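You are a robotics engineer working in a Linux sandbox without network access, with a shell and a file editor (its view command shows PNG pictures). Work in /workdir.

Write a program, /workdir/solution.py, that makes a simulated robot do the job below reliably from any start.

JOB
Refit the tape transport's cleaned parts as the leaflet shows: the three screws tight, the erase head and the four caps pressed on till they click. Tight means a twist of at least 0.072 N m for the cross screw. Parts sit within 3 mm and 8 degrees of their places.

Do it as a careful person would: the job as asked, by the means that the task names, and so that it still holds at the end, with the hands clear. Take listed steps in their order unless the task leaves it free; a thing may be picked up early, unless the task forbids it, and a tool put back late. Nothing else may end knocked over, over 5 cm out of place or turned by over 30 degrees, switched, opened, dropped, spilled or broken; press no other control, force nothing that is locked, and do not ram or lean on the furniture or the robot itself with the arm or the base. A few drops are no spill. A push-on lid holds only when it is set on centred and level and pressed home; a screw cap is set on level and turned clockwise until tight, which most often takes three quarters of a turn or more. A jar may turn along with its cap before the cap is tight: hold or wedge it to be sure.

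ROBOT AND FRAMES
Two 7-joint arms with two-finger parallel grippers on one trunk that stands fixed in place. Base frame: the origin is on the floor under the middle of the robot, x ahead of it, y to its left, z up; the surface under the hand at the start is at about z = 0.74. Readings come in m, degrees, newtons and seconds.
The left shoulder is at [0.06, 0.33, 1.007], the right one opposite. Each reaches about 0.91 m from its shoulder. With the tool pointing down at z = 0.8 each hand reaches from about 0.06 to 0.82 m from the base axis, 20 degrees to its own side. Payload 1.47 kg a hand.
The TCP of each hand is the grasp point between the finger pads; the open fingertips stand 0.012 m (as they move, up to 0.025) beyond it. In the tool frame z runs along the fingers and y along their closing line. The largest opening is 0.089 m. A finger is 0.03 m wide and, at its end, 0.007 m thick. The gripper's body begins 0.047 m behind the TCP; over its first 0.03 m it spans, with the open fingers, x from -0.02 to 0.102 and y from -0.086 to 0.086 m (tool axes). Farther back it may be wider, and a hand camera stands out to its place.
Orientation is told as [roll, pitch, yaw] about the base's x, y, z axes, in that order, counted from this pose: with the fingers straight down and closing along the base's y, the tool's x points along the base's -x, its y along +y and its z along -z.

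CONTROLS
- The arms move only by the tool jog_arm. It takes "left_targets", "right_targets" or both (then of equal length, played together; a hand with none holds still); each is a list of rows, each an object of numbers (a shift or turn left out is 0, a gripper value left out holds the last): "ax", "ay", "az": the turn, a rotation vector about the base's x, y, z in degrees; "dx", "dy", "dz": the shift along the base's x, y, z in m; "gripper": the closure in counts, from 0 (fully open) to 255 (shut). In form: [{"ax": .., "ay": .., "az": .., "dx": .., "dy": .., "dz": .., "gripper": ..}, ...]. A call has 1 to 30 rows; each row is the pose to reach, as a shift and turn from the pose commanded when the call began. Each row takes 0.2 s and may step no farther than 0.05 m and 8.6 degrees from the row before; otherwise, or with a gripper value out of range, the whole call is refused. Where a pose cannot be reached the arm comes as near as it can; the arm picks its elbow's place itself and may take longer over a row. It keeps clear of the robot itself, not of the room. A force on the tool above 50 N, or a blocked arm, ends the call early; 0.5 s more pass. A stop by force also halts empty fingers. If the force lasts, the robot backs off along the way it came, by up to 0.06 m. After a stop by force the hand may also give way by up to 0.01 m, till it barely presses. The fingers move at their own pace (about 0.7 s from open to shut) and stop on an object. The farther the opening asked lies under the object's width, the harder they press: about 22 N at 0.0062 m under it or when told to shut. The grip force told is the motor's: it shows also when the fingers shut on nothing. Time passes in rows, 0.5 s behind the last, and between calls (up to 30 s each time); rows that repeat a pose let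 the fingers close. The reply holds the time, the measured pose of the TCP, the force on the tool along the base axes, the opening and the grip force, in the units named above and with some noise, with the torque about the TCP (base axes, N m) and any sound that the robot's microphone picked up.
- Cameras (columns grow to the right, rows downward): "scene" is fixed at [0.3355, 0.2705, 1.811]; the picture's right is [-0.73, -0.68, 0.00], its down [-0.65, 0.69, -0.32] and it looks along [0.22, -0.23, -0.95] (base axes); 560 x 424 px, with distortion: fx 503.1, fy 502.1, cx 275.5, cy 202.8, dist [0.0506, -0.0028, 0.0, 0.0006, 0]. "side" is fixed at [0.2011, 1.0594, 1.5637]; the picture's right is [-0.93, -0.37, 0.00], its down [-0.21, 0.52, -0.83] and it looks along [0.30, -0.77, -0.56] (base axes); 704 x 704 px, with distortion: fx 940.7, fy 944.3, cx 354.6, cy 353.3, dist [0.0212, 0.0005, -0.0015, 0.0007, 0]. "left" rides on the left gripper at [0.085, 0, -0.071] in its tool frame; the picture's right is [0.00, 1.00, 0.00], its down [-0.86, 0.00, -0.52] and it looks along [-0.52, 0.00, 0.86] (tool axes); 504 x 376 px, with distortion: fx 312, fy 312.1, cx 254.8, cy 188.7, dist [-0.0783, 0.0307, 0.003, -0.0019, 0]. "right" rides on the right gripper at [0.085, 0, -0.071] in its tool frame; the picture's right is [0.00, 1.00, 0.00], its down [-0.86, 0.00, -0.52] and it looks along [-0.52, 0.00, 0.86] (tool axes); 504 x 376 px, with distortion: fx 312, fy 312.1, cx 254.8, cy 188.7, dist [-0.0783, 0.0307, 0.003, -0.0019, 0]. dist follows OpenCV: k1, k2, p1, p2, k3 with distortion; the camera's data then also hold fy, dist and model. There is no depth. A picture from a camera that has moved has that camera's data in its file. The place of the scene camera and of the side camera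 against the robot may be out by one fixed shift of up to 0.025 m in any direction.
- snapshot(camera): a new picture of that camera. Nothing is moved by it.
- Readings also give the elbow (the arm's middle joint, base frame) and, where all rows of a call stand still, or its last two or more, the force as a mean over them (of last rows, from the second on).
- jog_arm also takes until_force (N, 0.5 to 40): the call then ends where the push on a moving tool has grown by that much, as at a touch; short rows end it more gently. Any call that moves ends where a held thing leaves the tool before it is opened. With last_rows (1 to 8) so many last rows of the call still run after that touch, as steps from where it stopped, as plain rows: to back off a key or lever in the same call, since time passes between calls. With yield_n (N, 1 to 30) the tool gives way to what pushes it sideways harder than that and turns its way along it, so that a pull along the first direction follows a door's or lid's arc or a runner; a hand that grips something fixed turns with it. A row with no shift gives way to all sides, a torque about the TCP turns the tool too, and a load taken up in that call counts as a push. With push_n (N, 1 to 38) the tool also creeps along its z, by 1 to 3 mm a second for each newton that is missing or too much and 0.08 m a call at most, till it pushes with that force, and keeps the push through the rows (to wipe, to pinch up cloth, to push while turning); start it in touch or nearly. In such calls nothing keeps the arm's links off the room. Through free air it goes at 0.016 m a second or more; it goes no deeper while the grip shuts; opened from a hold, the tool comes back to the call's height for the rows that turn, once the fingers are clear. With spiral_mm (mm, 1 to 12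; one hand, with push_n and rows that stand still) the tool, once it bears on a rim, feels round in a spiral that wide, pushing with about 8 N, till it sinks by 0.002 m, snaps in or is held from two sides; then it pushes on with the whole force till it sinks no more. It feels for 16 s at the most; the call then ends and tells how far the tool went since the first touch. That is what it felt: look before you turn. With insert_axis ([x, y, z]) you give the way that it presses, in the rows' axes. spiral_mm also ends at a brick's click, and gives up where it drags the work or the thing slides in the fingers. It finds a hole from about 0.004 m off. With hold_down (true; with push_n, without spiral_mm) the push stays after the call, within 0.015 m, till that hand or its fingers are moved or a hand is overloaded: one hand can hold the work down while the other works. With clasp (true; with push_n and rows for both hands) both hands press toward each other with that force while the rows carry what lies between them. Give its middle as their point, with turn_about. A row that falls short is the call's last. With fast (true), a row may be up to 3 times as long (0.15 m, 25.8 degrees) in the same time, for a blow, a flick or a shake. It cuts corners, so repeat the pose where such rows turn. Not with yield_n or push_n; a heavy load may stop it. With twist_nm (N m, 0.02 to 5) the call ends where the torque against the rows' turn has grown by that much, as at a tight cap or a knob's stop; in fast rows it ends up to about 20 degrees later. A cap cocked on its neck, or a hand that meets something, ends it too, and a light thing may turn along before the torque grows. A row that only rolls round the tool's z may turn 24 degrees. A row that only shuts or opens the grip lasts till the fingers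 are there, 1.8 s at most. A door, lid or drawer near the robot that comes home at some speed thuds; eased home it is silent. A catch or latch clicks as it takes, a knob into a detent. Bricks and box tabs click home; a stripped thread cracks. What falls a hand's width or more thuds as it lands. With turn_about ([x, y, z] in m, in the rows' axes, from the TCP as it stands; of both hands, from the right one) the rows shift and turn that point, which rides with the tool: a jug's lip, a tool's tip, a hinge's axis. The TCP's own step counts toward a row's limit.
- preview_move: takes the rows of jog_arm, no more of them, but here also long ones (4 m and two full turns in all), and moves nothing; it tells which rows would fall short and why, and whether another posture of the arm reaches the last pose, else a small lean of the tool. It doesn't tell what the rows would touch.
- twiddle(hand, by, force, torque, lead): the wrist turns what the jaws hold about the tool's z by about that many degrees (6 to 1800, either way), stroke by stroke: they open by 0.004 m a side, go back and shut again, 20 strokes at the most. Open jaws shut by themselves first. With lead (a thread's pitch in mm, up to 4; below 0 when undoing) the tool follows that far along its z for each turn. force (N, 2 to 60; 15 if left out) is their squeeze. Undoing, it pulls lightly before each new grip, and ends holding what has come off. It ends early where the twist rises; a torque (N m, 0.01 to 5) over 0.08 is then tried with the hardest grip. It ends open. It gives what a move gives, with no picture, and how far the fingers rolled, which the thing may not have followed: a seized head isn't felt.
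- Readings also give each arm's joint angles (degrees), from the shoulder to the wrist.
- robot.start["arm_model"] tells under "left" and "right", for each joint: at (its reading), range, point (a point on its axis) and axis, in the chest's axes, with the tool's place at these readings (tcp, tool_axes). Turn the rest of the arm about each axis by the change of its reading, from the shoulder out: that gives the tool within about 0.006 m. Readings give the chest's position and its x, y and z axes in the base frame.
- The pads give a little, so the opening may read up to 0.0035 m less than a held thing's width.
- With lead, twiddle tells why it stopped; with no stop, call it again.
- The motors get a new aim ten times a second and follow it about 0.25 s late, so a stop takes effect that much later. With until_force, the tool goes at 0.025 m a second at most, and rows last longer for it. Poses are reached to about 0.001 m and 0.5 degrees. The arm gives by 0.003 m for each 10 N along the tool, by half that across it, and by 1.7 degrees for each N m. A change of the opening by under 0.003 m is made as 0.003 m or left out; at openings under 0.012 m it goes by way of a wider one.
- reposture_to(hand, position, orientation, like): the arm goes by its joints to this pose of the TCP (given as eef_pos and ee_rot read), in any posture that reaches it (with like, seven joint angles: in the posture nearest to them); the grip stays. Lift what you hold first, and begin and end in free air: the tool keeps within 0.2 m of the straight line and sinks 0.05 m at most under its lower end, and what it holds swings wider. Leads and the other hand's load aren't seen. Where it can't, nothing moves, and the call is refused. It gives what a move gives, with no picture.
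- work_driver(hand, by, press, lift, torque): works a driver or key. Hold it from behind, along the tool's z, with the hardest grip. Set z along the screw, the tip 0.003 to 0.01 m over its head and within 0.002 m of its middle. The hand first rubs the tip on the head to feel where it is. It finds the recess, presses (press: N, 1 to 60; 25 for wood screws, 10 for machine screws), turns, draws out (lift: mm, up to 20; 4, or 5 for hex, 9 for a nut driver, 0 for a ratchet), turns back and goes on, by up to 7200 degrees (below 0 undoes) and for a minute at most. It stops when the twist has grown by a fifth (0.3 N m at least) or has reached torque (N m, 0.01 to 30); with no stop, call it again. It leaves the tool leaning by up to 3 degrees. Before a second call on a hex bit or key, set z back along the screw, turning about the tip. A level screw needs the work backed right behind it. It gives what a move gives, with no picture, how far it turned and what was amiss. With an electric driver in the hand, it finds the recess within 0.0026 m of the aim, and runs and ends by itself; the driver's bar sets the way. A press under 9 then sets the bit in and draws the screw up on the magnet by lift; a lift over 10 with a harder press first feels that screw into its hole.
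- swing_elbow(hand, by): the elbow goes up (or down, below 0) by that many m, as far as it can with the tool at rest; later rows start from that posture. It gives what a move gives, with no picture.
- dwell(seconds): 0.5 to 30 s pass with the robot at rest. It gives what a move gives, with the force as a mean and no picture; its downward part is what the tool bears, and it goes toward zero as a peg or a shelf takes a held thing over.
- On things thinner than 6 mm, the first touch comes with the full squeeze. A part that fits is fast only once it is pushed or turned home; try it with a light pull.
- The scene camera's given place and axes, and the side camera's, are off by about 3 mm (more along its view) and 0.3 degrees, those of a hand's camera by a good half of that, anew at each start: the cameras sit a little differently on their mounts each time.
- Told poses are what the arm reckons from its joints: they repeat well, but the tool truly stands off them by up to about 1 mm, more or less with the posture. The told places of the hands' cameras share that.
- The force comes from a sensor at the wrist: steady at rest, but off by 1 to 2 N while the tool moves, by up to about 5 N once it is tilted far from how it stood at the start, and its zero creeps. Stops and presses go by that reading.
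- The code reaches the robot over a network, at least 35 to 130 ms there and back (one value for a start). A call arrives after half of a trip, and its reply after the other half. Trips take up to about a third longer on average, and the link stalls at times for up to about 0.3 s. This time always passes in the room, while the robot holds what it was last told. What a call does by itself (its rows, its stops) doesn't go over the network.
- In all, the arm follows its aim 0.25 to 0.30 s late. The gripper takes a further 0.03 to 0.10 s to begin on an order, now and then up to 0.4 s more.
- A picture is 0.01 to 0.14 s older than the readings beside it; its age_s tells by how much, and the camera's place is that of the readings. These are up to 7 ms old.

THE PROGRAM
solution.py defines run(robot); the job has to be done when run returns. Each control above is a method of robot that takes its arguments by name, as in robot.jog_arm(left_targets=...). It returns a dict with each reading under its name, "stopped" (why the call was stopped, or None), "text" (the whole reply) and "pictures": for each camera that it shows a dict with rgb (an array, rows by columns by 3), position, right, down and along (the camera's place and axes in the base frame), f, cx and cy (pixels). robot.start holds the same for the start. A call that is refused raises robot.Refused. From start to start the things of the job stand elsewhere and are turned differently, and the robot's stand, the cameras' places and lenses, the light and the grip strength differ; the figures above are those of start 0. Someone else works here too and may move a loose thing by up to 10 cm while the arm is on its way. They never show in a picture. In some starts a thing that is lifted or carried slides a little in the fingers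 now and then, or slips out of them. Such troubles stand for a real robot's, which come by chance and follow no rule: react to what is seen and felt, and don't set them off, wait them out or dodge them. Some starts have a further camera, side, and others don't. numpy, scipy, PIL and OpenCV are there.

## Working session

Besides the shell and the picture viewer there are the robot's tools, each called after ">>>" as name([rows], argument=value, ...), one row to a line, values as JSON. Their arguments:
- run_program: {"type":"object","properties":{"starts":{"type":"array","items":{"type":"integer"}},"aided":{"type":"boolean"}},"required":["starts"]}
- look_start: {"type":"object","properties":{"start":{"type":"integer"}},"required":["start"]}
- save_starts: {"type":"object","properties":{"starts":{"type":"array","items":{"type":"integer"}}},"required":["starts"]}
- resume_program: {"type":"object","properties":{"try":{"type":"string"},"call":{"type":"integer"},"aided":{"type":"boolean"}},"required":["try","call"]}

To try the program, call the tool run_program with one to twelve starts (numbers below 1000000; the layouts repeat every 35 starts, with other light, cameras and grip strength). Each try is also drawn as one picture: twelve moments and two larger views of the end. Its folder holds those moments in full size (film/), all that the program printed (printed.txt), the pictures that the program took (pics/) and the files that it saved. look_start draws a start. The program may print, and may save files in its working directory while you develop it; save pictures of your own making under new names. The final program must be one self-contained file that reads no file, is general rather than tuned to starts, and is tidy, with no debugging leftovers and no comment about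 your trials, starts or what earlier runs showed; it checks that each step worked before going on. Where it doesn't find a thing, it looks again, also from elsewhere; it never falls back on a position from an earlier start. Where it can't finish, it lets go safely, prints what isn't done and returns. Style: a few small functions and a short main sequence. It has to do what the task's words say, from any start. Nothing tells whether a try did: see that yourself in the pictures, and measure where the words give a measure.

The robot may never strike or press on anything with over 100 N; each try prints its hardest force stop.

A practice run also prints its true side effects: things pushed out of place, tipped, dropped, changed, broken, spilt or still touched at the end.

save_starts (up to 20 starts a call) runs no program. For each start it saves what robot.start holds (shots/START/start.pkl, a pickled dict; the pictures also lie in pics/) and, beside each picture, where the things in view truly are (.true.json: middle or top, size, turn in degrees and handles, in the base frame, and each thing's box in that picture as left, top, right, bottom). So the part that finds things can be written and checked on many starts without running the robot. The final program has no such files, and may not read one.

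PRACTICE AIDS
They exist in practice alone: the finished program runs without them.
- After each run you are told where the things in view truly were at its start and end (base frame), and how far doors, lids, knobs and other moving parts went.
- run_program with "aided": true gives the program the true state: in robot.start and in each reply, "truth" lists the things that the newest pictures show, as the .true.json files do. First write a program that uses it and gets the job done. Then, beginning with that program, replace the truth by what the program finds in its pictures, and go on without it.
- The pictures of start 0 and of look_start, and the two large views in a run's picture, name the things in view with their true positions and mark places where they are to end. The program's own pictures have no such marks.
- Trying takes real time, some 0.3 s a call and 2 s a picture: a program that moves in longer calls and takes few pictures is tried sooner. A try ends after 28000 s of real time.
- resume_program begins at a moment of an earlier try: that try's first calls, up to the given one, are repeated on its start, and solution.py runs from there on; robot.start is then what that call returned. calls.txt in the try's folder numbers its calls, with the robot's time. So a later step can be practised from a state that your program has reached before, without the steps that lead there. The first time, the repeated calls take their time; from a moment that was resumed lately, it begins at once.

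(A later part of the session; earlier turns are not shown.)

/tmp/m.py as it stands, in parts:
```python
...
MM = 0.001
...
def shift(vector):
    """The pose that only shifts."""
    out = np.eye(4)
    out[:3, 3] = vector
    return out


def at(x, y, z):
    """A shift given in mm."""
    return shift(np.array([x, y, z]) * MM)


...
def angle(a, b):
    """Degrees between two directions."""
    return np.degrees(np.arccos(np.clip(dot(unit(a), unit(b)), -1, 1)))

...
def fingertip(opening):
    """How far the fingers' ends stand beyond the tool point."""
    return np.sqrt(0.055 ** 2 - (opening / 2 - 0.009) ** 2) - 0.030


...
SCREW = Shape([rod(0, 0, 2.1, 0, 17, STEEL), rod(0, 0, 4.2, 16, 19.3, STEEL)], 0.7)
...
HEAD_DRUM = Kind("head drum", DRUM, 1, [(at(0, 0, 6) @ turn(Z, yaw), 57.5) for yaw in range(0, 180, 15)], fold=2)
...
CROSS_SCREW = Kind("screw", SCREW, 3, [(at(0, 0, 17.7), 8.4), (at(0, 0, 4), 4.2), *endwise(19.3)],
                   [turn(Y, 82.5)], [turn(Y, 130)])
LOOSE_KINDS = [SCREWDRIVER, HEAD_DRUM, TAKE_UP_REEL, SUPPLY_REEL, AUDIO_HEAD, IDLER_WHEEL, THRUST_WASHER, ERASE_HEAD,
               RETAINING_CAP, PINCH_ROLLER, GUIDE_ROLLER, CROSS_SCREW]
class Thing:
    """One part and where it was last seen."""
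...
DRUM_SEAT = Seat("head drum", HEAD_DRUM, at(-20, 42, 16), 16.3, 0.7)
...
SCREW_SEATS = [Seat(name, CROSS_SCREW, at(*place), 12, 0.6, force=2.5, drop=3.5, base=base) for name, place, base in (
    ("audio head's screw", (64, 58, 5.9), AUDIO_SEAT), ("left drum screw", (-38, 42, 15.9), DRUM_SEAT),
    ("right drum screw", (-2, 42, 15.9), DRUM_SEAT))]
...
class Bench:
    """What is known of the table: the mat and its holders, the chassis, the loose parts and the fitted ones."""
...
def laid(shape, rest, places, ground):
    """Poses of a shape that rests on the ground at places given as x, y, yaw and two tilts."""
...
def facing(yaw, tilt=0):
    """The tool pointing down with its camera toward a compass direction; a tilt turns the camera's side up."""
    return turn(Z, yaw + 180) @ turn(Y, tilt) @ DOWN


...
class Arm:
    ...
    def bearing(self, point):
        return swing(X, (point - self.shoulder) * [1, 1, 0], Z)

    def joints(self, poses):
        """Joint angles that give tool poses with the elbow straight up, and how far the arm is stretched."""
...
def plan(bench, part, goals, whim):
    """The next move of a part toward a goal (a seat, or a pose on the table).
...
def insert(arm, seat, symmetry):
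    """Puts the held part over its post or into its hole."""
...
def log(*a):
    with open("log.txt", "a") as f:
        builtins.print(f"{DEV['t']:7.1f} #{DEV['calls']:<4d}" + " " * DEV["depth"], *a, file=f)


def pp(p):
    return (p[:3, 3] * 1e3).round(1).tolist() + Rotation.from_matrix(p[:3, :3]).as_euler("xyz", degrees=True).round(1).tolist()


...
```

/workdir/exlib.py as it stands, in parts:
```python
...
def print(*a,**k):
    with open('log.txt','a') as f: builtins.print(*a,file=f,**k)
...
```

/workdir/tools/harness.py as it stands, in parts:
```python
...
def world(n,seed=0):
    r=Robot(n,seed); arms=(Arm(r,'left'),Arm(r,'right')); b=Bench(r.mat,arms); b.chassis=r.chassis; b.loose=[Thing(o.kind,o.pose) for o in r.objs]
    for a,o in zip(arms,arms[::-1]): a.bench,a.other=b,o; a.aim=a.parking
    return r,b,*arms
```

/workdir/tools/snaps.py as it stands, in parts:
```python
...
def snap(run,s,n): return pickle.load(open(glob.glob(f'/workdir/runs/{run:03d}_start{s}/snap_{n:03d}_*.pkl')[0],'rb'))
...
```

```bash
cd /workdir; for s in 28 10 25; do echo == $s; awk '/ tighten [LR]/{p=1} p' runs/029_start$s/log.txt | grep "fit \|swing\|aim_driver" | cut -c1-200 | head -14; done; sed -n '175,202p' runs/029_start28/moves.txt | cut -c1-170
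```

```text
== 28
  310.0 #161     aim_driver L [22.0, 28.0, 30.0]
  317.4 #166       fit BLADE v[29, 30] moved [12.5, -1.0, 0.3, 0.3, 4.0, 0.0] agree 0.57 n100
  317.4 #166      fit CHASSIS v[30] moved [0.8, -0.2, 0.2, -0.0, -0.0, -0.1] agree 0.54 n1499
  324.1 #169    aim_driver L [-38.0, 42.0, 35.2]
  327.0 #173      fit BLADE v[31, 32] moved [11.6, -0.0, 0.4, 0.0, 3.7, 0.0] agree 0.64 n96
  327.0 #173     fit CHASSIS v[32] moved [-0.2, 0.3, 0.1, 0.0, -0.0, 0.1] agree 0.53 n1563
  342.3 #179    aim_driver L [-38.0, 42.0, 35.2]
  352.0 #185      fit BLADE v[33, 34] moved [10.5, 0.2, 0.5, -0.0, 3.3, 0.0] agree 0.66 n96
  352.0 #185     fit CHASSIS v[34] moved [0.4, -0.1, -0.1, 0.0, -0.0, -0.1] agree 0.53 n1608
  369.3 #193    aim_driver L [-38.0, 42.0, 35.2]
  379.2 #199      fit BLADE v[35, 36] moved [10.3, 0.2, 0.6, -0.1, 3.3, 0.0] agree 0.67 n96
  379.2 #199     fit CHASSIS v[36] moved [-0.1, -0.1, -0.0, 0.0, -0.0, 0.1] agree 0.54 n1637
  394.7 #205    aim_driver L [-38.0, 42.0, 35.2]
  403.6 #211      fit BLADE v[37, 38] moved [9.9, 0.5, 0.7, -0.1, 3.1, -0.0] agree 0.67 n92
== 10
  704.3 #368     aim_driver R [22.0, 28.0, 30.0]
  712.9 #374       fit BLADE v[67, 68] moved [11.3, 0.9, 0.4, -0.3, 3.7, -0.0] agree 0.67 n98
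  712.9 #374      fit CHASSIS v[68] moved [0.4, -0.1, -0.0, -0.0, -0.0, 0.0] agree 0.49 n966
  719.5 #377    aim_driver R [64.0, 58.0, 25.2]
  723.1 #381      fit BLADE v[69, 70] moved [11.6, -0.1, 0.5, 0.0, 3.7, 0.0] agree 0.64 n96
  723.1 #381     fit CHASSIS v[70] moved [-0.3, 0.2, -0.2, 0.0, -0.0, -0.0] agree 0.50 n956
  738.5 #387    aim_driver R [64.0, 58.0, 25.2]
  748.4 #393      fit BLADE v[71, 72] moved [9.6, -0.2, 0.5, 0.1, 3.0, -0.0] agree 0.61 n96
  748.4 #393     fit CHASSIS v[72] moved [0.3, -0.1, -0.2, -0.0, -0.0, -0.1] agree 0.50 n973
  764.1 #399    aim_driver R [64.0, 58.0, 25.2]
  773.9 #405      fit BLADE v[73, 74] moved [10.7, 0.1, 0.7, -0.0, 3.4, -0.0] agree 0.65 n96
  773.9 #405     fit CHASSIS v[74] moved [-0.1, 0.3, 0.1, -0.0, -0.0, 0.0] agree 0.50 n982
  791.3 #413    aim_driver R [64.0, 58.0, 25.2]
  801.3 #419      fit BLADE v[75, 76] moved [9.2, -0.3, 0.8, 0.1, 2.9, 0.0] agree 0.64 n92
== 25
  705.9 #381     aim_driver L [22.0, 28.0, 30.0]
  712.2 #386       fit BLADE v[54, 55] moved [11.5, -2.0, 0.4, 0.7, 3.7, 0.0] agree 0.65 n98
  712.2 #386      fit CHASSIS v[55] moved [0.8, 1.0, -0.2, 0.0, -0.0, 0.1] agree 0.57 n1428
  718.6 #389    aim_driver L [64.0, 58.0, 25.2]
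  722.1 #393      fit BLADE v[56, 57] moved [11.7, 0.2, 0.5, -0.1, 3.7, -0.0] agree 0.67 n96
  722.1 #393     fit CHASSIS v[57] moved [-0.4, 0.4, -0.1, 0.0, -0.0, 0.1] agree 0.62 n1495
  739.8 #401    aim_driver L [64.0, 58.0, 25.2]
  749.1 #407      fit BLADE v[58, 59] moved [11.4, 2.0, 0.4, -0.7, 3.6, -0.0] agree 0.70 n96
  749.1 #407     fit CHASSIS v[59] moved [-0.1, -0.2, 0.1, 0.0, -0.0, -0.1] agree 0.61 n1452
  766.9 #415    aim_driver L [64.0, 58.0, 25.2]
  776.3 #421      fit BLADE v[60, 61] moved [10.1, 0.1, 0.5, -0.0, 3.2, -0.0] agree 0.74 n96
  776.3 #421     fit CHASSIS v[61] moved [0.4, -0.0, 0.1, -0.0, -0.0, 0.0] agree 0.62 n1435
  794.5 #430    aim_driver L [64.0, 58.0, 25.2]
  804.1 #436      fit BLADE v[62, 63] moved [19.6, -0.5, 0.9, 0.2, 6.3, -0.1] agree 0.61 n104
413.7 214 l jog_arm 23 [622.2, 17.8, 993.3, 179.8, -3.1, -124.3] [13.2, 39.6, 25.8, 59.8, -13.1, 83.9, -89.1] [-2.0, 0.8, 9.1] 0.0333 2041
416.0 215 l jog_arm 4 [622.3, 18.8, 1005.6, 179.9, -2.7, -124.1] [13.8, 39.7, 25.6, 57.5, -13.3, 86.0, -89.1] [-0.1, 0.5, -1.3] 0.0333 2054
417.3 216 l jog_arm 3 [622.3, 18.8, 1005.7, 179.9, -2.7, -124.1] [13.8, 39.6, 25.6, 57.5, -13.3, 86.0, -89.1] [-0.1, 0.6, -1.2] 0.0333 2057
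418.7 217 l jog_arm 3 [622.1, 17.5, 1013.2, 179.9, -2.7, -124.1] [14.4, 40.1, 25.6, 55.4, -13.4, 87.5, -89.0] [-0.5, 0.4, -1.1] 0.0333 2061
421.5 219 l jog_arm 9 [622.9, 17.4, 1013.3, 178.9, -0.4, -56.0] [21.0, 38.6, 14.0, 55.7, -7.6, 86.7, -23.5] [-0.3, 0.6, -1.1] 0.0333 2071
423.9 220 l jog_arm 8 [622.5, 17.6, 1013.6, -179.1, -0.2, 5.1] [27.3, 38.2, 3.7, 55.5, -3.1, 86.8, 35.5] [0.3, 0.3, -0.7] 0.0333 2078
426.2 221 l jog_arm 8 [622.6, 18.0, 1012.3, 179.9, -2.6, 65.8] [33.6, 37.7, -6.5, 56.6, 1.3, 85.9, 94.1] [-0.2, 0.6, -1.1] 0.0333 2084
427.5 222 l jog_arm 3 [622.4, 17.9, 1012.8, 179.9, -2.6, 65.8] [33.6, 37.8, -6.4, 56.4, 1.3, 86.1, 94.2] [0.1, 0.5, -1.1] 0.0333 2088
429.8 224 l jog_arm 4 [622.9, 18.0, 998.2, 179.9, -2.6, 65.8] [33.7, 37.3, -6.4, 59.6, 1.3, 83.3, 94.2] [-0.2, 0.6, -1.2] 0.0333 2095
431.1 225 l jog_arm 3 [622.0, 17.4, 998.0, 179.9, -2.6, 65.8] [33.8, 37.2, -6.4, 59.8, 1.3, 83.3, 94.3] [0.0, 0.6, -1.0] 0.0333 2098
432.4 226 l jog_arm 3 [622.1, 18.9, 997.6, 179.9, -2.6, 65.8] [33.7, 37.0, -6.5, 60.3, 1.3, 83.0, 94.2] [-0.2, 0.4, -1.1] 0.0333 2101
435.4 227 l jog_arm 13 [621.5, 17.7, 991.2, 179.9, -2.6, 65.7] [33.9, 36.7, -6.5, 61.8, 1.2, 81.8, 94.3] [-1.1, -0.5, 0.2] 0.0333 2117
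440.8 228 l jog_arm 23 [621.9, 18.2, 989.7, -179.9, -3.1, -124.1] [13.0, 39.0, 25.6, 61.4, -12.8, 82.7, -89.1] [-2.6, 0.9, 8.8] 0.0333 2164
443.1 229 l jog_arm 4 [622.1, 19.3, 1005.8, -179.8, -2.7, -124.0] [13.6, 39.0, 25.4, 58.5, -13.0, 85.3, -89.0] [-0.1, 0.6, -1.1] 0.0333 2179
444.4 230 l jog_arm 3 [622.0, 19.3, 1005.7, -179.8, -2.7, -124.0] [13.6, 39.0, 25.4, 58.5, -13.0, 85.2, -89.0] [0.0, 0.4, -1.3] 0.0333 2183
445.7 231 l jog_arm 3 [622.3, 17.4, 1013.4, 179.6, -3.2, -124.0] [14.6, 40.6, 25.3, 54.5, -13.0, 88.2, -89.1] [-0.2, 0.4, -1.0] 0.0333 2186
448.7 233 l jog_arm 9 [622.7, 17.6, 1013.8, 178.9, -0.5, -55.8] [20.9, 38.3, 13.8, 56.1, -7.3, 86.4, -23.4] [0.0, 0.1, -0.9] 0.0333 2196
451.0 234 l jog_arm 8 [622.7, 17.1, 1013.8, -179.3, -0.6, 4.9] [27.5, 37.5, 3.5, 56.6, -3.1, 85.9, 35.4] [-0.2, 0.6, -1.0] 0.0333 2203
453.5 235 l jog_arm 8 [622.9, 17.3, 1013.5, 179.8, -3.0, 65.7] [33.9, 38.0, -6.7, 56.0, 1.1, 86.2, 94.3] [-0.2, 0.5, -1.0] 0.0333 2210
454.8 236 l jog_arm 3 [622.7, 17.2, 1013.4, 179.9, -3.0, 65.6] [33.9, 38.0, -6.7, 56.0, 1.1, 86.2, 94.2] [-0.3, 0.5, -1.0] 0.0333 2214
457.0 238 l jog_arm 4 [622.0, 17.1, 997.7, 179.7, -3.5, 65.6] [34.4, 37.0, -6.8, 60.3, 0.6, 82.8, 94.5] [-0.2, 0.5, -0.8] 0.0333 2222
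458.3 239 l jog_arm 3 [622.2, 17.1, 997.6, 179.7, -3.5, 65.6] [34.4, 37.1, -6.8, 60.2, 0.6, 82.9, 94.5] [-0.3, 0.6, -1.0] 0.0333 2226
459.6 240 l jog_arm 3 [621.5, 18.2, 997.9, 179.7, -3.5, 65.6] [34.4, 36.7, -6.8, 60.7, 0.6, 82.7, 94.5] [-0.1, 0.6, -1.1] 0.0333 2230
462.7 241 l jog_arm 13 [621.4, 17.7, 991.0, 179.8, -3.2, 65.6] [34.3, 36.7, -6.7, 61.9, 0.8, 81.7, 94.4] [-0.6, -0.1, 0.0] 0.0333 2242
468.0 242 l jog_arm 23 [622.4, 18.6, 989.5, 179.9, -4.2, -124.3] [12.7, 39.5, 25.6, 60.6, -11.9, 83.1, -89.8] [-0.8, -0.3, 8.7] 0.0333 2291
470.3 243 l jog_arm 4 [621.7, 19.0, 1005.1, 179.4, -3.9, -124.1] [13.8, 40.2, 25.4, 56.6, -12.2, 86.7, -89.6] [0.0, 0.7, -1.1] 0.0333 2303
471.6 244 l jog_arm 3 [621.7, 18.9, 1005.1, 179.5, -3.9, -124.1] [13.8, 40.2, 25.4, 56.6, -12.2, 86.7, -89.6] [-0.2, 0.6, -1.1] 0.0333 2306
473.0 245 l jog_arm 3 [622.5, 18.1, 1013.2, 179.9, -3.9, -124.2] [13.9, 40.1, 25.4, 55.3, -12.1, 87.5, -89.7] [-0.1, 0.7, -1.0] 0.0333 2310
```

```bash
cd /workdir; python - <<'E'
import glob,re,ast,numpy as np
rows=[]
for f in glob.glob('runs/02[89]_*/log.txt'):
    for l in open(f):
        m=re.search(r"swing \{'hand': '(\w+)'.*?\} (\[.*?\]) (\[.*?\]) tool moved (\[.*\])",l)
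        if m: a,b=ast.literal_eval(m[2]),ast.literal_eval(m[3]); rows.append((m[1]=='right',a[1],a[2],b[2],a[3],a[5]))
r=np.array(rows); print(len(r))
for lo,hi in((-180,-45),(15,20),(20,25),(25,30),(30,35),(35,45),(45,60),(60,180)):
    k=(r[:,2]>=lo)&(r[:,2]<hi)
    if k.any(): print(lo,hi,k.sum(),'unchanged',(abs(r[k,2]-r[k,3])<3).sum(),'after pct',np.percentile(r[k,3],[10,50,90]).round(), 'J2',np.percentile(r[k,1],[10,50,90]).round())
E
grep -c "swing {" runs/029_start{10,14,24,25,28}/log.txt
```

```text
61
-180 -45 3 unchanged 1 after pct [-48. -32. -28.] J2 [10. 19. 26.]
15 20 18 unchanged 17 after pct [15. 16. 19.] J2 [19. 33. 56.]
20 25 20 unchanged 13 after pct [ 8. 21. 23.] J2 [23. 38. 51.]
25 30 11 unchanged 2 after pct [17. 19. 27.] J2 [26. 42. 60.]
30 35 4 unchanged 1 after pct [19. 25. 30.] J2 [14. 31. 38.]
35 45 2 unchanged 0 after pct [16. 22. 28.] J2 [51. 61. 70.]
45 60 3 unchanged 1 after pct [20. 23. 43.] J2 [11. 30. 55.]
runs/029_start10/log.txt:6
runs/029_start14/log.txt:15
runs/029_start24/log.txt:9
runs/029_start25/log.txt:22
runs/029_start28/log.txt:9
```

```bash
cd /workdir; for r in "88,104" "168,184"; do sed -n ${r}p runs/029_start25/log.txt | cut -c1-230 | grep -v "swin"; echo; done; sed -n 140,166p runs/029_start10/log.txt | cut -c1-230 | grep -v swin
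```

```text
  264.6 #138    -> <screw [483.3, -207.5, 742.1, -0.0, -82.5, -123.4] [0.32, 2.23, 1.0]> 
  264.6 #138   plan . <screw [483.3, -207.5, 742.1, -0.0, -82.5, -123.4] [0.32, 2.23, 1.0]> (audio head's screw) 0
  264.6 #138    -> (L, [498.0, -185.1, 766.6, -180.0, -52.5, -123.4], <screw [-3.1, 0.0, 36.2, 180.0, -30.0, 180.0] []>, 0.0084, 0.0174, audio head's screw) 
  264.6 #138   pick <screw [483.3, -207.5, 742.1, -0.0, -82.5, -123.4] [0.32, 2.23, 1.0]> L [498.0, -185.1, 766.6, -180.0, -52.5, -123.4] <screw [-3.1, 0.0, 36.2, 180.0, -30.0, 180.0] []> 0.0084 0.0174
  283.2 #146    . L jog_ 10 {'until_force': 5} [497.8, -185.2, 774.7] F[-1.2, 1.1, 0.9] T[-0.04, -0.14, 0.18] w17.3/0.1 stopped in row 10 (left hand): FORCE
  283.2 #146    !! Trouble the fingers met something beside the screw 
  283.2 #146   recover .
  286.0 #147   locate . screw
  286.0 #147    inspect . screw [657.6, -456.6, 743.3]
  302.4 #157     -> <screw [666.4, -457.2, 742.0, 0.0, -82.5, -3.0] [0.38, 1.57, 1.0]> 
  302.4 #157    -> <screw [666.4, -457.2, 742.0, 0.0, -82.5, -3.0] [0.38, 1.57, 1.0]> 
  302.4 #157   plan . <screw [666.4, -457.2, 742.0, 0.0, -82.5, -3.0] [0.38, 1.57, 1.0]> (audio head's screw) 0.5

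  462.4 #244    -> <screw [444.7, 52.7, 742.1, -0.0, -82.5, -120.9] [0.41, 1.72, 1.0]> 
  462.4 #244   plan . <screw [444.7, 52.7, 742.1, -0.0, -82.5, -120.9] [0.41, 1.72, 1.0]> (left drum screw) 0
  462.4 #244    -> (L, [461.3, 80.4, 763.5, 180.0, -67.5, -120.9], <screw [-7.4, 0.0, 38.0, 180.0, -15.0, 180.0] []>, 0.0084, 0.0174, left drum screw) 
  462.4 #244   pick <screw [444.7, 52.7, 742.1, -0.0, -82.5, -120.9] [0.41, 1.72, 1.0]> L [461.3, 80.4, 763.5, 180.0, -67.5, -120.9] <screw [-7.4, 0.0, 38.0, 180.0, -15.0, 180.0] []> 0.0084 0.0174
  486.2 #254    . L jog_ 10 {'until_force': 5} [462.0, 79.6, 770.0] F[-1.1, 1.5, 0.4] T[-0.06, -0.09, 0.24] w17.5/0.1 stopped in row 10 (left hand): FORCE
  486.2 #254    !! Trouble the fingers met something beside the screw 
  486.2 #254   recover .
  489.2 #255   locate . screw
  489.2 #255    inspect . screw [449.7, 61.0, 743.4]
  498.3 #262     -> <screw [445.0, 52.8, 742.1, -0.0, -82.5, -121.0] [0.39, 1.49, 1.0]> 
  498.3 #262    -> <screw [445.0, 52.8, 742.1, -0.0, -82.5, -121.0] [0.39, 1.49, 1.0]> 
  498.3 #262   plan . <screw [445.0, 52.8, 742.1, -0.0, -82.5, -121.0] [0.39, 1.49, 1.0]> (left drum screw) 0.5

  391.8 #207  refit . right drum screw
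  391.8 #207   locate . screw
  391.8 #207    inspect . screw [607.8, -339.8, 751.2]
  400.5 #213     -> <screw [597.7, -337.6, 750.0, -0.0, -82.5, 165.4] [0.3, 1.78, 1.0]> 
  400.5 #213    -> <screw [597.7, -337.6, 750.0, -0.0, -82.5, 165.4] [0.3, 1.78, 1.0]> 
  400.5 #213   plan . <screw [597.7, -337.6, 750.0, -0.0, -82.5, 165.4] [0.3, 1.78, 1.0]> (right drum screw) 0
  400.5 #213    -> (R, [614.6, -342.0, 775.1, 180.0, -0.0, -14.6], <screw [-17.5, 0.0, 25.1, 180.0, 82.5, 180.0] []>, 0.0084, 0.0174, [514.8, -38.3, 750.0, -0.0, 82.5, 120.0]) 
  400.5 #213   pick <screw [597.7, -337.6, 750.0, -0.0, -82.5, 165.4] [0.3, 1.78, 1.0]> R [614.6, -342.0, 775.1, 180.0, -0.0, -14.6] <screw [-17.5, 0.0, 25.1, 180.0, 82.5, 180.0] []> 0.0084 0.0174
  412.1 #217    . R jog_ 10 {'until_force': 5} [614.4, -342.6, 779.0] F[-0.2, 0.1, -0.1] T[-0.01, -0.03, 0.0] w17.5/0.2 
  414.1 #218    . R jog_ 6 {'until_force': 3} [614.4, -342.6, 775.0] F[-0.1, 0.1, 0.1] T[-0.01, -0.02, 0.0] w17.5/0.1 
  415.8 #219    . R jog_ 2 {} [614.6, -342.8, 773.9] F[0.0, 0.0, 0.1] T[0.0, -0.01, 0.0] w0.0/18.4 
  418.0 #220    . R jog_ 2 {} [614.6, -342.9, 773.9] F[-0.1, 0.0, 0.1] T[0.0, -0.02, 0.0] w16.8/0.0 
  418.0 #220    !! Trouble the fingers did not find the screw 
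  418.0 #220   recover .
  420.8 #221   locate . screw
  420.8 #221    inspect . screw [606.9, -340.0, 751.2]
  422.8 #222     . R jog_ 2 {} [610.7, -299.6, 804.3] F[-0.3, 0.1, -0.3] T[-0.02, -0.04, 0.0] w88.9/0.1 
  426.4 #225     . R jog_ 2 {} [583.8, -373.7, 804.6] F[0.0, -0.2, -0.4] T[0.02, 0.0, 0.0] w88.9/0.0 
  428.6 #227    inspect . screw [550.0, -366.0, 753.2]
  436.5 #233     -> <screw [554.3, -383.3, 762.0, 180.0, -69.4, 97.7] [0.25, 1.81, 0.0]> 
  436.5 #233    -> <screw [554.3, -383.3, 762.0, 180.0, -69.4, 97.7] [0.25, 1.81, 0.0]> 
  436.5 #233   plan . <screw [554.3, -383.3, 762.0, 180.0, -69.4, 97.7] [0.25, 1.81, 0.0]> (right drum screw) 0.5
  436.5 #233    !! OutOfReach no hand can get at the screw 
  436.5 #233   make_room . <screw [554.3, -383.3, 762.0, 180.0, -69.4, 97.7] [0.25, 1.81, 0.0]>
  436.5 #233   recover .
  447.1 #234   survey .
  499.0 #272    stock v 44 chassis [662.9, -160.1, 779.2, 0.0, -0.0, -90.0] missing [] cpu 24
```

```bash
cd /workdir; awk '$2>=139 && $2<=147 || $2>=246 && $2<=255 || $2>=263 && $2<=270' runs/029_start25/moves.txt | cut -c1-170; sed -n 185,192p runs/029_start25/log.txt | cut -c1-200; ls runs/029_start25/film; grep -n "^146\|^254" runs/029_start25/calls.txt | cut -c1-300
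```

```text
268.3 139 r jog_arm 5 [523.0, -317.0, 886.2, -179.6, 0.0, 25.2] [-12.6, 4.8, 14.3, 125.6, -1.0, 50.0, -22.9] [-0.3, -0.1, -0.3] 0.0888 1369
270.1 140 r jog_arm 5 [549.4, -450.2, 1029.2, -179.6, -0.1, 0.2] [-19.6, 4.9, 5.9, 100.9, -0.1, 74.3, -13.9] [-0.4, -0.3, -0.3] 0.0888 1373
271.4 141 r jog_arm 3 [549.5, -450.0, 1029.5, -179.7, -0.2, 0.3] [-19.6, 4.9, 5.9, 100.9, -0.2, 74.2, -13.9] [-0.5, -0.3, 0.0] 0.0888 1376
273.9 142 l jog_arm 8 [530.6, 219.5, 955.1, 161.4, -3.6, -44.3] [-4.9, 10.0, 11.3, 106.9, 15.6, 72.8, -44.4] [-0.5, 0.7, -0.1] 0.0173 1382
276.2 143 l jog_arm 8 [512.5, -11.5, 880.9, 156.6, -30.7, -83.1] [2.2, 30.6, 26.2, 99.1, 28.2, 61.5, -79.4] [-0.8, 0.8, -0.1] 0.0173 1387
279.2 144 l jog_arm 7 [498.2, -185.4, 824.4, -179.8, -52.3, -123.5] [11.3, 57.7, 37.1, 77.8, 27.3, 53.8, -107.1] [-1.0, 1.4, 0.1] 0.0173 1394
280.6 145 l jog_arm 3 [497.7, -184.9, 802.3, -179.8, -52.3, -123.4] [11.6, 60.0, 36.8, 77.5, 27.0, 52.5, -108.4] [-0.5, 1.0, 0.6] 0.0173 1397
283.2 146 l jog_arm 10 [497.8, -185.2, 774.7, -179.8, -52.1, -123.4] [12.3, 63.1, 36.3, 76.3, 26.4, 51.0, -109.8] [-1.2, 1.1, 0.9] 0.0173 1407
286.0 147 l jog_arm 10 [497.6, -185.0, 870.4, -179.8, -52.3, -123.4] [10.0, 53.3, 38.6, 78.3, 27.0, 56.4, -103.7] [-0.7, 1.4, 0.2] 0.0173 1417
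469.3 246 r jog_arm 8 [530.8, -265.5, 958.0, -172.4, 0.1, 49.0] [15.8, 5.7, -10.9, 110.9, 6.9, 69.0, -46.9] [0.4, 0.5, -0.4] 0.0888 1880
471.4 247 r jog_arm 7 [549.4, -448.8, 1029.9, -179.7, -0.4, 0.0] [6.1, 4.9, -20.9, 101.2, 2.2, 74.0, -15.4] [0.0, 0.4, -0.1] 0.0888 1884
472.7 248 r jog_arm 3 [549.3, -448.9, 1029.7, -179.8, -0.4, 0.1] [6.2, 4.9, -20.9, 101.3, 2.1, 73.9, -15.3] [-0.3, 0.0, 0.0] 0.0888 1886
475.3 249 l jog_arm 9 [516.9, 311.4, 944.1, 155.9, -6.2, -44.3] [-42.7, 12.8, 38.4, 108.6, 12.7, 76.2, -54.2] [-0.3, 0.8, -0.2] 0.0175 1891
478.5 250 l jog_arm 8 [487.4, 187.9, 867.0, 148.2, -37.2, -74.8] [-43.5, 30.4, 48.5, 114.0, 21.0, 68.9, -92.2] [-0.8, 1.2, 0.0] 0.0175 1898
479.8 251 l swing_elbow 0 [487.9, 187.7, 867.2, 147.9, -37.2, -74.5] [-20.9, 23.4, 22.7, 112.7, 33.0, 74.4, -101.0] [-0.8, 1.2, 0.0] 0.0175 1900
482.1 252 l jog_arm 8 [461.7, 80.1, 800.4, -178.6, -67.5, -121.8] [-20.7, 43.7, 31.5, 110.5, 42.2, 69.4, -141.3] [-1.1, 1.4, 0.4] 0.0175 1904
483.4 253 l jog_arm 3 [461.6, 80.1, 799.3, -178.7, -67.4, -121.6] [-20.7, 43.7, 31.5, 110.5, 42.2, 69.3, -141.4] [-1.1, 1.3, 0.4] 0.0175 1906
486.2 254 l jog_arm 10 [462.0, 79.6, 770.0, -178.5, -66.8, -121.9] [-19.5, 47.5, 30.5, 109.3, 41.1, 66.8, -142.9] [-1.1, 1.5, 0.4] 0.0175 1912
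489.2 255 l jog_arm 11 [461.5, 79.5, 870.1, -178.5, -67.0, -121.8] [-23.8, 34.1, 34.8, 112.5, 44.1, 74.5, -136.6] [-0.9, 1.5, 0.5] 0.0175 1917
501.7 263 l jog_arm 6 [436.8, 88.3, 800.6, 176.2, -39.9, -108.2] [-13.0, 20.7, 31.1, 129.8, 42.2, 46.4, -126.1] [-0.8, 1.0, -0.1] 0.0173 1947
504.5 264 l jog_arm 6 [462.5, 80.0, 800.3, -178.7, -66.9, -122.0] [-20.8, 43.6, 31.8, 110.3, 41.6, 69.1, -140.9] [-1.0, 1.2, 0.3] 0.0173 1953
505.8 265 l jog_arm 3 [462.4, 80.1, 800.2, -178.8, -66.9, -121.8] [-20.8, 43.6, 31.8, 110.4, 41.6, 69.1, -140.9] [-1.1, 1.3, 0.5] 0.0173 1955
508.5 266 l jog_arm 10 [462.7, 79.7, 768.2, -178.7, -66.9, -121.9] [-19.7, 48.2, 30.6, 108.8, 40.6, 66.9, -142.6] [-0.9, 1.5, 0.6] 0.0173 1960
510.4 267 l jog_arm 6 [462.7, 79.7, 764.1, -178.8, -67.0, -121.8] [-19.5, 48.9, 30.5, 108.5, 40.4, 66.7, -142.8] [-0.9, 2.0, 3.1] 0.0175 1965
511.5 268 l jog_arm 2 [463.3, 79.6, 764.4, -177.8, -66.9, -122.3] [-19.8, 48.6, 30.7, 108.9, 40.9, 66.1, -143.3] [-1.5, 1.5, 1.3] 0.0175 1967
512.8 269 l jog_arm 2 [463.4, 79.0, 764.4, -177.7, -66.9, -122.3] [-19.7, 48.7, 30.7, 108.9, 40.9, 66.0, -143.3] [-1.0, 1.4, 0.6] 0.0091 1971
514.3 270 l jog_arm 4 [462.9, 79.0, 800.9, -177.8, -66.9, -122.2] [-20.2, 43.0, 31.1, 110.8, 42.7, 69.0, -141.6] [-0.8, 1.4, 0.3] 0.0091 1976
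  498.3 #262    -> (L, [461.6, 80.4, 763.5, -180.0, -67.5, -121.0], <screw [-7.4, 0.0, 38.0, 180.0, -15.0, 180.0] []>, 0.0084, 0.0174, left drum screw) 
  498.3 #262   pick <screw [445.0, 52.8, 742.1, -0.0, -82.5, -121.0] [0.39, 1.49, 1.0]> L [461.6, 80.4, 763.5, -180.0, -67.5, -121.0] <screw [-7.4, 0.0, 38.0, 180.0, -15.0, 180.0] []> 0.0084 0.0174
  508.5 #266    . L jog_ 10 {'until_force': 5} [462.7, 79.7, 768.2] F[-0.9, 1.5, 0.6] T[-0.02, -0.09, 0.22] w17.3/0.0 
  510.4 #267    . L jog_ 6 {'until_force': 3} [462.7, 79.7, 764.1] F[-0.9, 2.0, 3.1] T[-0.05, -0.02, 0.19] w17.5/0.2 
  512.8 #269    . L jog_ 2 {} [463.4, 79.0, 764.4] F[-1.0, 1.4, 0.6] T[-0.01, -0.1, 0.22] w9.1/25.0 
  514.3 #270   insert L left drum screw [0.0, 0.0, 0.0, 0.0, 0.0, 15.0]
  520.7 #274    fit screw v[41] moved [-0.3, 0.4, -0.0, 0.6, -0.2, -0.2] agree 0.47 n114
  520.7 #274    fit CHASSIS v[41] moved [0.6, -0.4, 0.3, 0.1, 0.1, -0.1] agree 0.48 n1152
00_0s.png
01_26s.png
02_88s.png
03_121s.png
04_154s.png
05_198s.png
06_276s.png
07_341s.png
08_425s.png
09_529s.png
10_724s.png
11_819s.png
146:146 283.2 s jog_arm
254:254 486.2 s jog_arm
```

```bash
cd /workdir; cat tools/harness.py | head -50; cat > /tmp/far.py <<'E'
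import sys,time; sys.path.insert(0,'/workdir/tools')
from harness import *
import snaps
d=snaps.snap(29,14,28)['bench']; r,b,L,R=world(14); K={k.name:k for k in LOOSE_KINDS}
b=Bench(d['mat'],b.arms); L.bench=R.bench=b; b.chassis=d['chassis']; b.loose=[Thing(K[k],p) for k,p in d['loose']]; b.fitted[DRUM_SEAT]=Thing(HEAD_DRUM,DRUM_SEAT.pose)
print(R.shoulder)
for x in (880,900,910,921):
    part=Thing(CROSS_SCREW,laid(SCREW,CROSS_SCREW.rests[0],np.array([[x/1e3,-.157,90,0,0]]),b.bare)[0]); b.loose.append(part); t0=time.time()
    try:
        m=plan(b,part,[SCREW_SEATS[1]],0); print(x,pp(part.pose),pp(m.tool),R.joints(m.tool),m.width,m.opening,angle(m.tool[:3,2],-Z),time.time()-t0)
    except Trouble as e: print(x,e,time.time()-t0)
    b.loose.pop()
P=np.array([.921,-.157,.7445])
for tilt in range(35,75,5):
  for yaw in (0,10,20):
    t=shift(P)@at(0,0,3.9-4.5)@facing(R.bearing(P)+yaw,tilt)@at(12,0,3.9-fingertip(.019)/MM); j,s=R.joints(t); print(tilt,yaw,j.round(),s.round(4))
E
python /tmp/far.py
```

```text
"""Bench and arms of a mock layout with true poses, for trying planners."""
import sys; sys.path.insert(0,'/workdir/tools')
from mock import *
def world(n,seed=0):
    r=Robot(n,seed); arms=(Arm(r,'left'),Arm(r,'right')); b=Bench(r.mat,arms); b.chassis=r.chassis; b.loose=[Thing(o.kind,o.pose) for o in r.objs]
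    for a,o in zip(arms,arms[::-1]): a.bench,a.other=b,o; a.aim=a.parking
    return r,b,*arms
[ 0.0602 -0.33    1.0069]
880 [880.0, -166.6, 742.1, 0.0, 82.5, 90.0] [876.4, -158.3, 768.5, -178.8, -38.7, 13.2] (array([11.8946, 72.3463,  0.    , 52.406 ,  7.1699, 16.698 , -7.906 ]), np.float64(0.6276652084934199)) 0.0193 0.0283 38.7189809569507 3.991673469543457
900 no hand can get at the screw 4.338967323303223
910 no hand can get at the screw 5.634827375411987
921 no hand can get at the screw 6.493776321411133
35 0 [11. 87.  0. 23. -0. 35.  0.] 0.6767
35 10 [ 10.  86.   0.  23.  11.  37. -18.] 0.6785
35 20 [  9.  86.   0.  23.  20.  40. -34.] 0.6842
40 0 [11. 88.  0. 23. -0. 29.  0.] 0.6642
40 10 [ 10.  88.   0.  23.  14.  30. -21.] 0.6662
40 20 [  9.  87.   0.  23.  25.  35. -39.] 0.6722
45 0 [11. 90.  0. 23. -0. 22.  0.] 0.6542
45 10 [ 11.  90.   0.  23.  19.  24. -25.] 0.6562
45 20 [  9.  89.   0.  23.  33.  30. -45.] 0.6624
50 0 [11. 87.  0. 32. -0. 11.  0.] 0.6469
50 10 [ 11.  91.   0.  23.  26.  18. -32.] 0.649
50 20 [ 10.  90.   0.  23.  42.  25. -54.] 0.6549
55 0 [11. 86.  0. 39. -0.  0.  0.] 0.6425
55 10 [ 15.  89.   0.  23.  80.  14. -84.] 0.6607
55 20 [ 10.  91.   0.  23.  54.  22. -65.] 0.6498
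60 0 [  11.   84.    0.   23. -180.   13.  180.] 0.692
60 10 [  13.   86.    0.   23.  128.   13. -131.] 0.6745
60 20 [ 11.  89.   0.  23.  88.  20. -98.] 0.6541
65 0 [  11.   86.    0.   23.  180.    6. -180.] 0.676
65 10 [  11.   87.    0.   23.  147.   11. -151.] 0.6699
65 20 [  10.   89.    0.   23.  108.   20. -118.] 0.6547
70 0 [  11.   88.    0.   23.  180.    0. -180.] 0.6623
70 10 [  11.   88.    0.   23.  152.   10. -156.] 0.6591
70 20 [   9.   90.    0.   23.  121.   21. -131.] 0.6519
```

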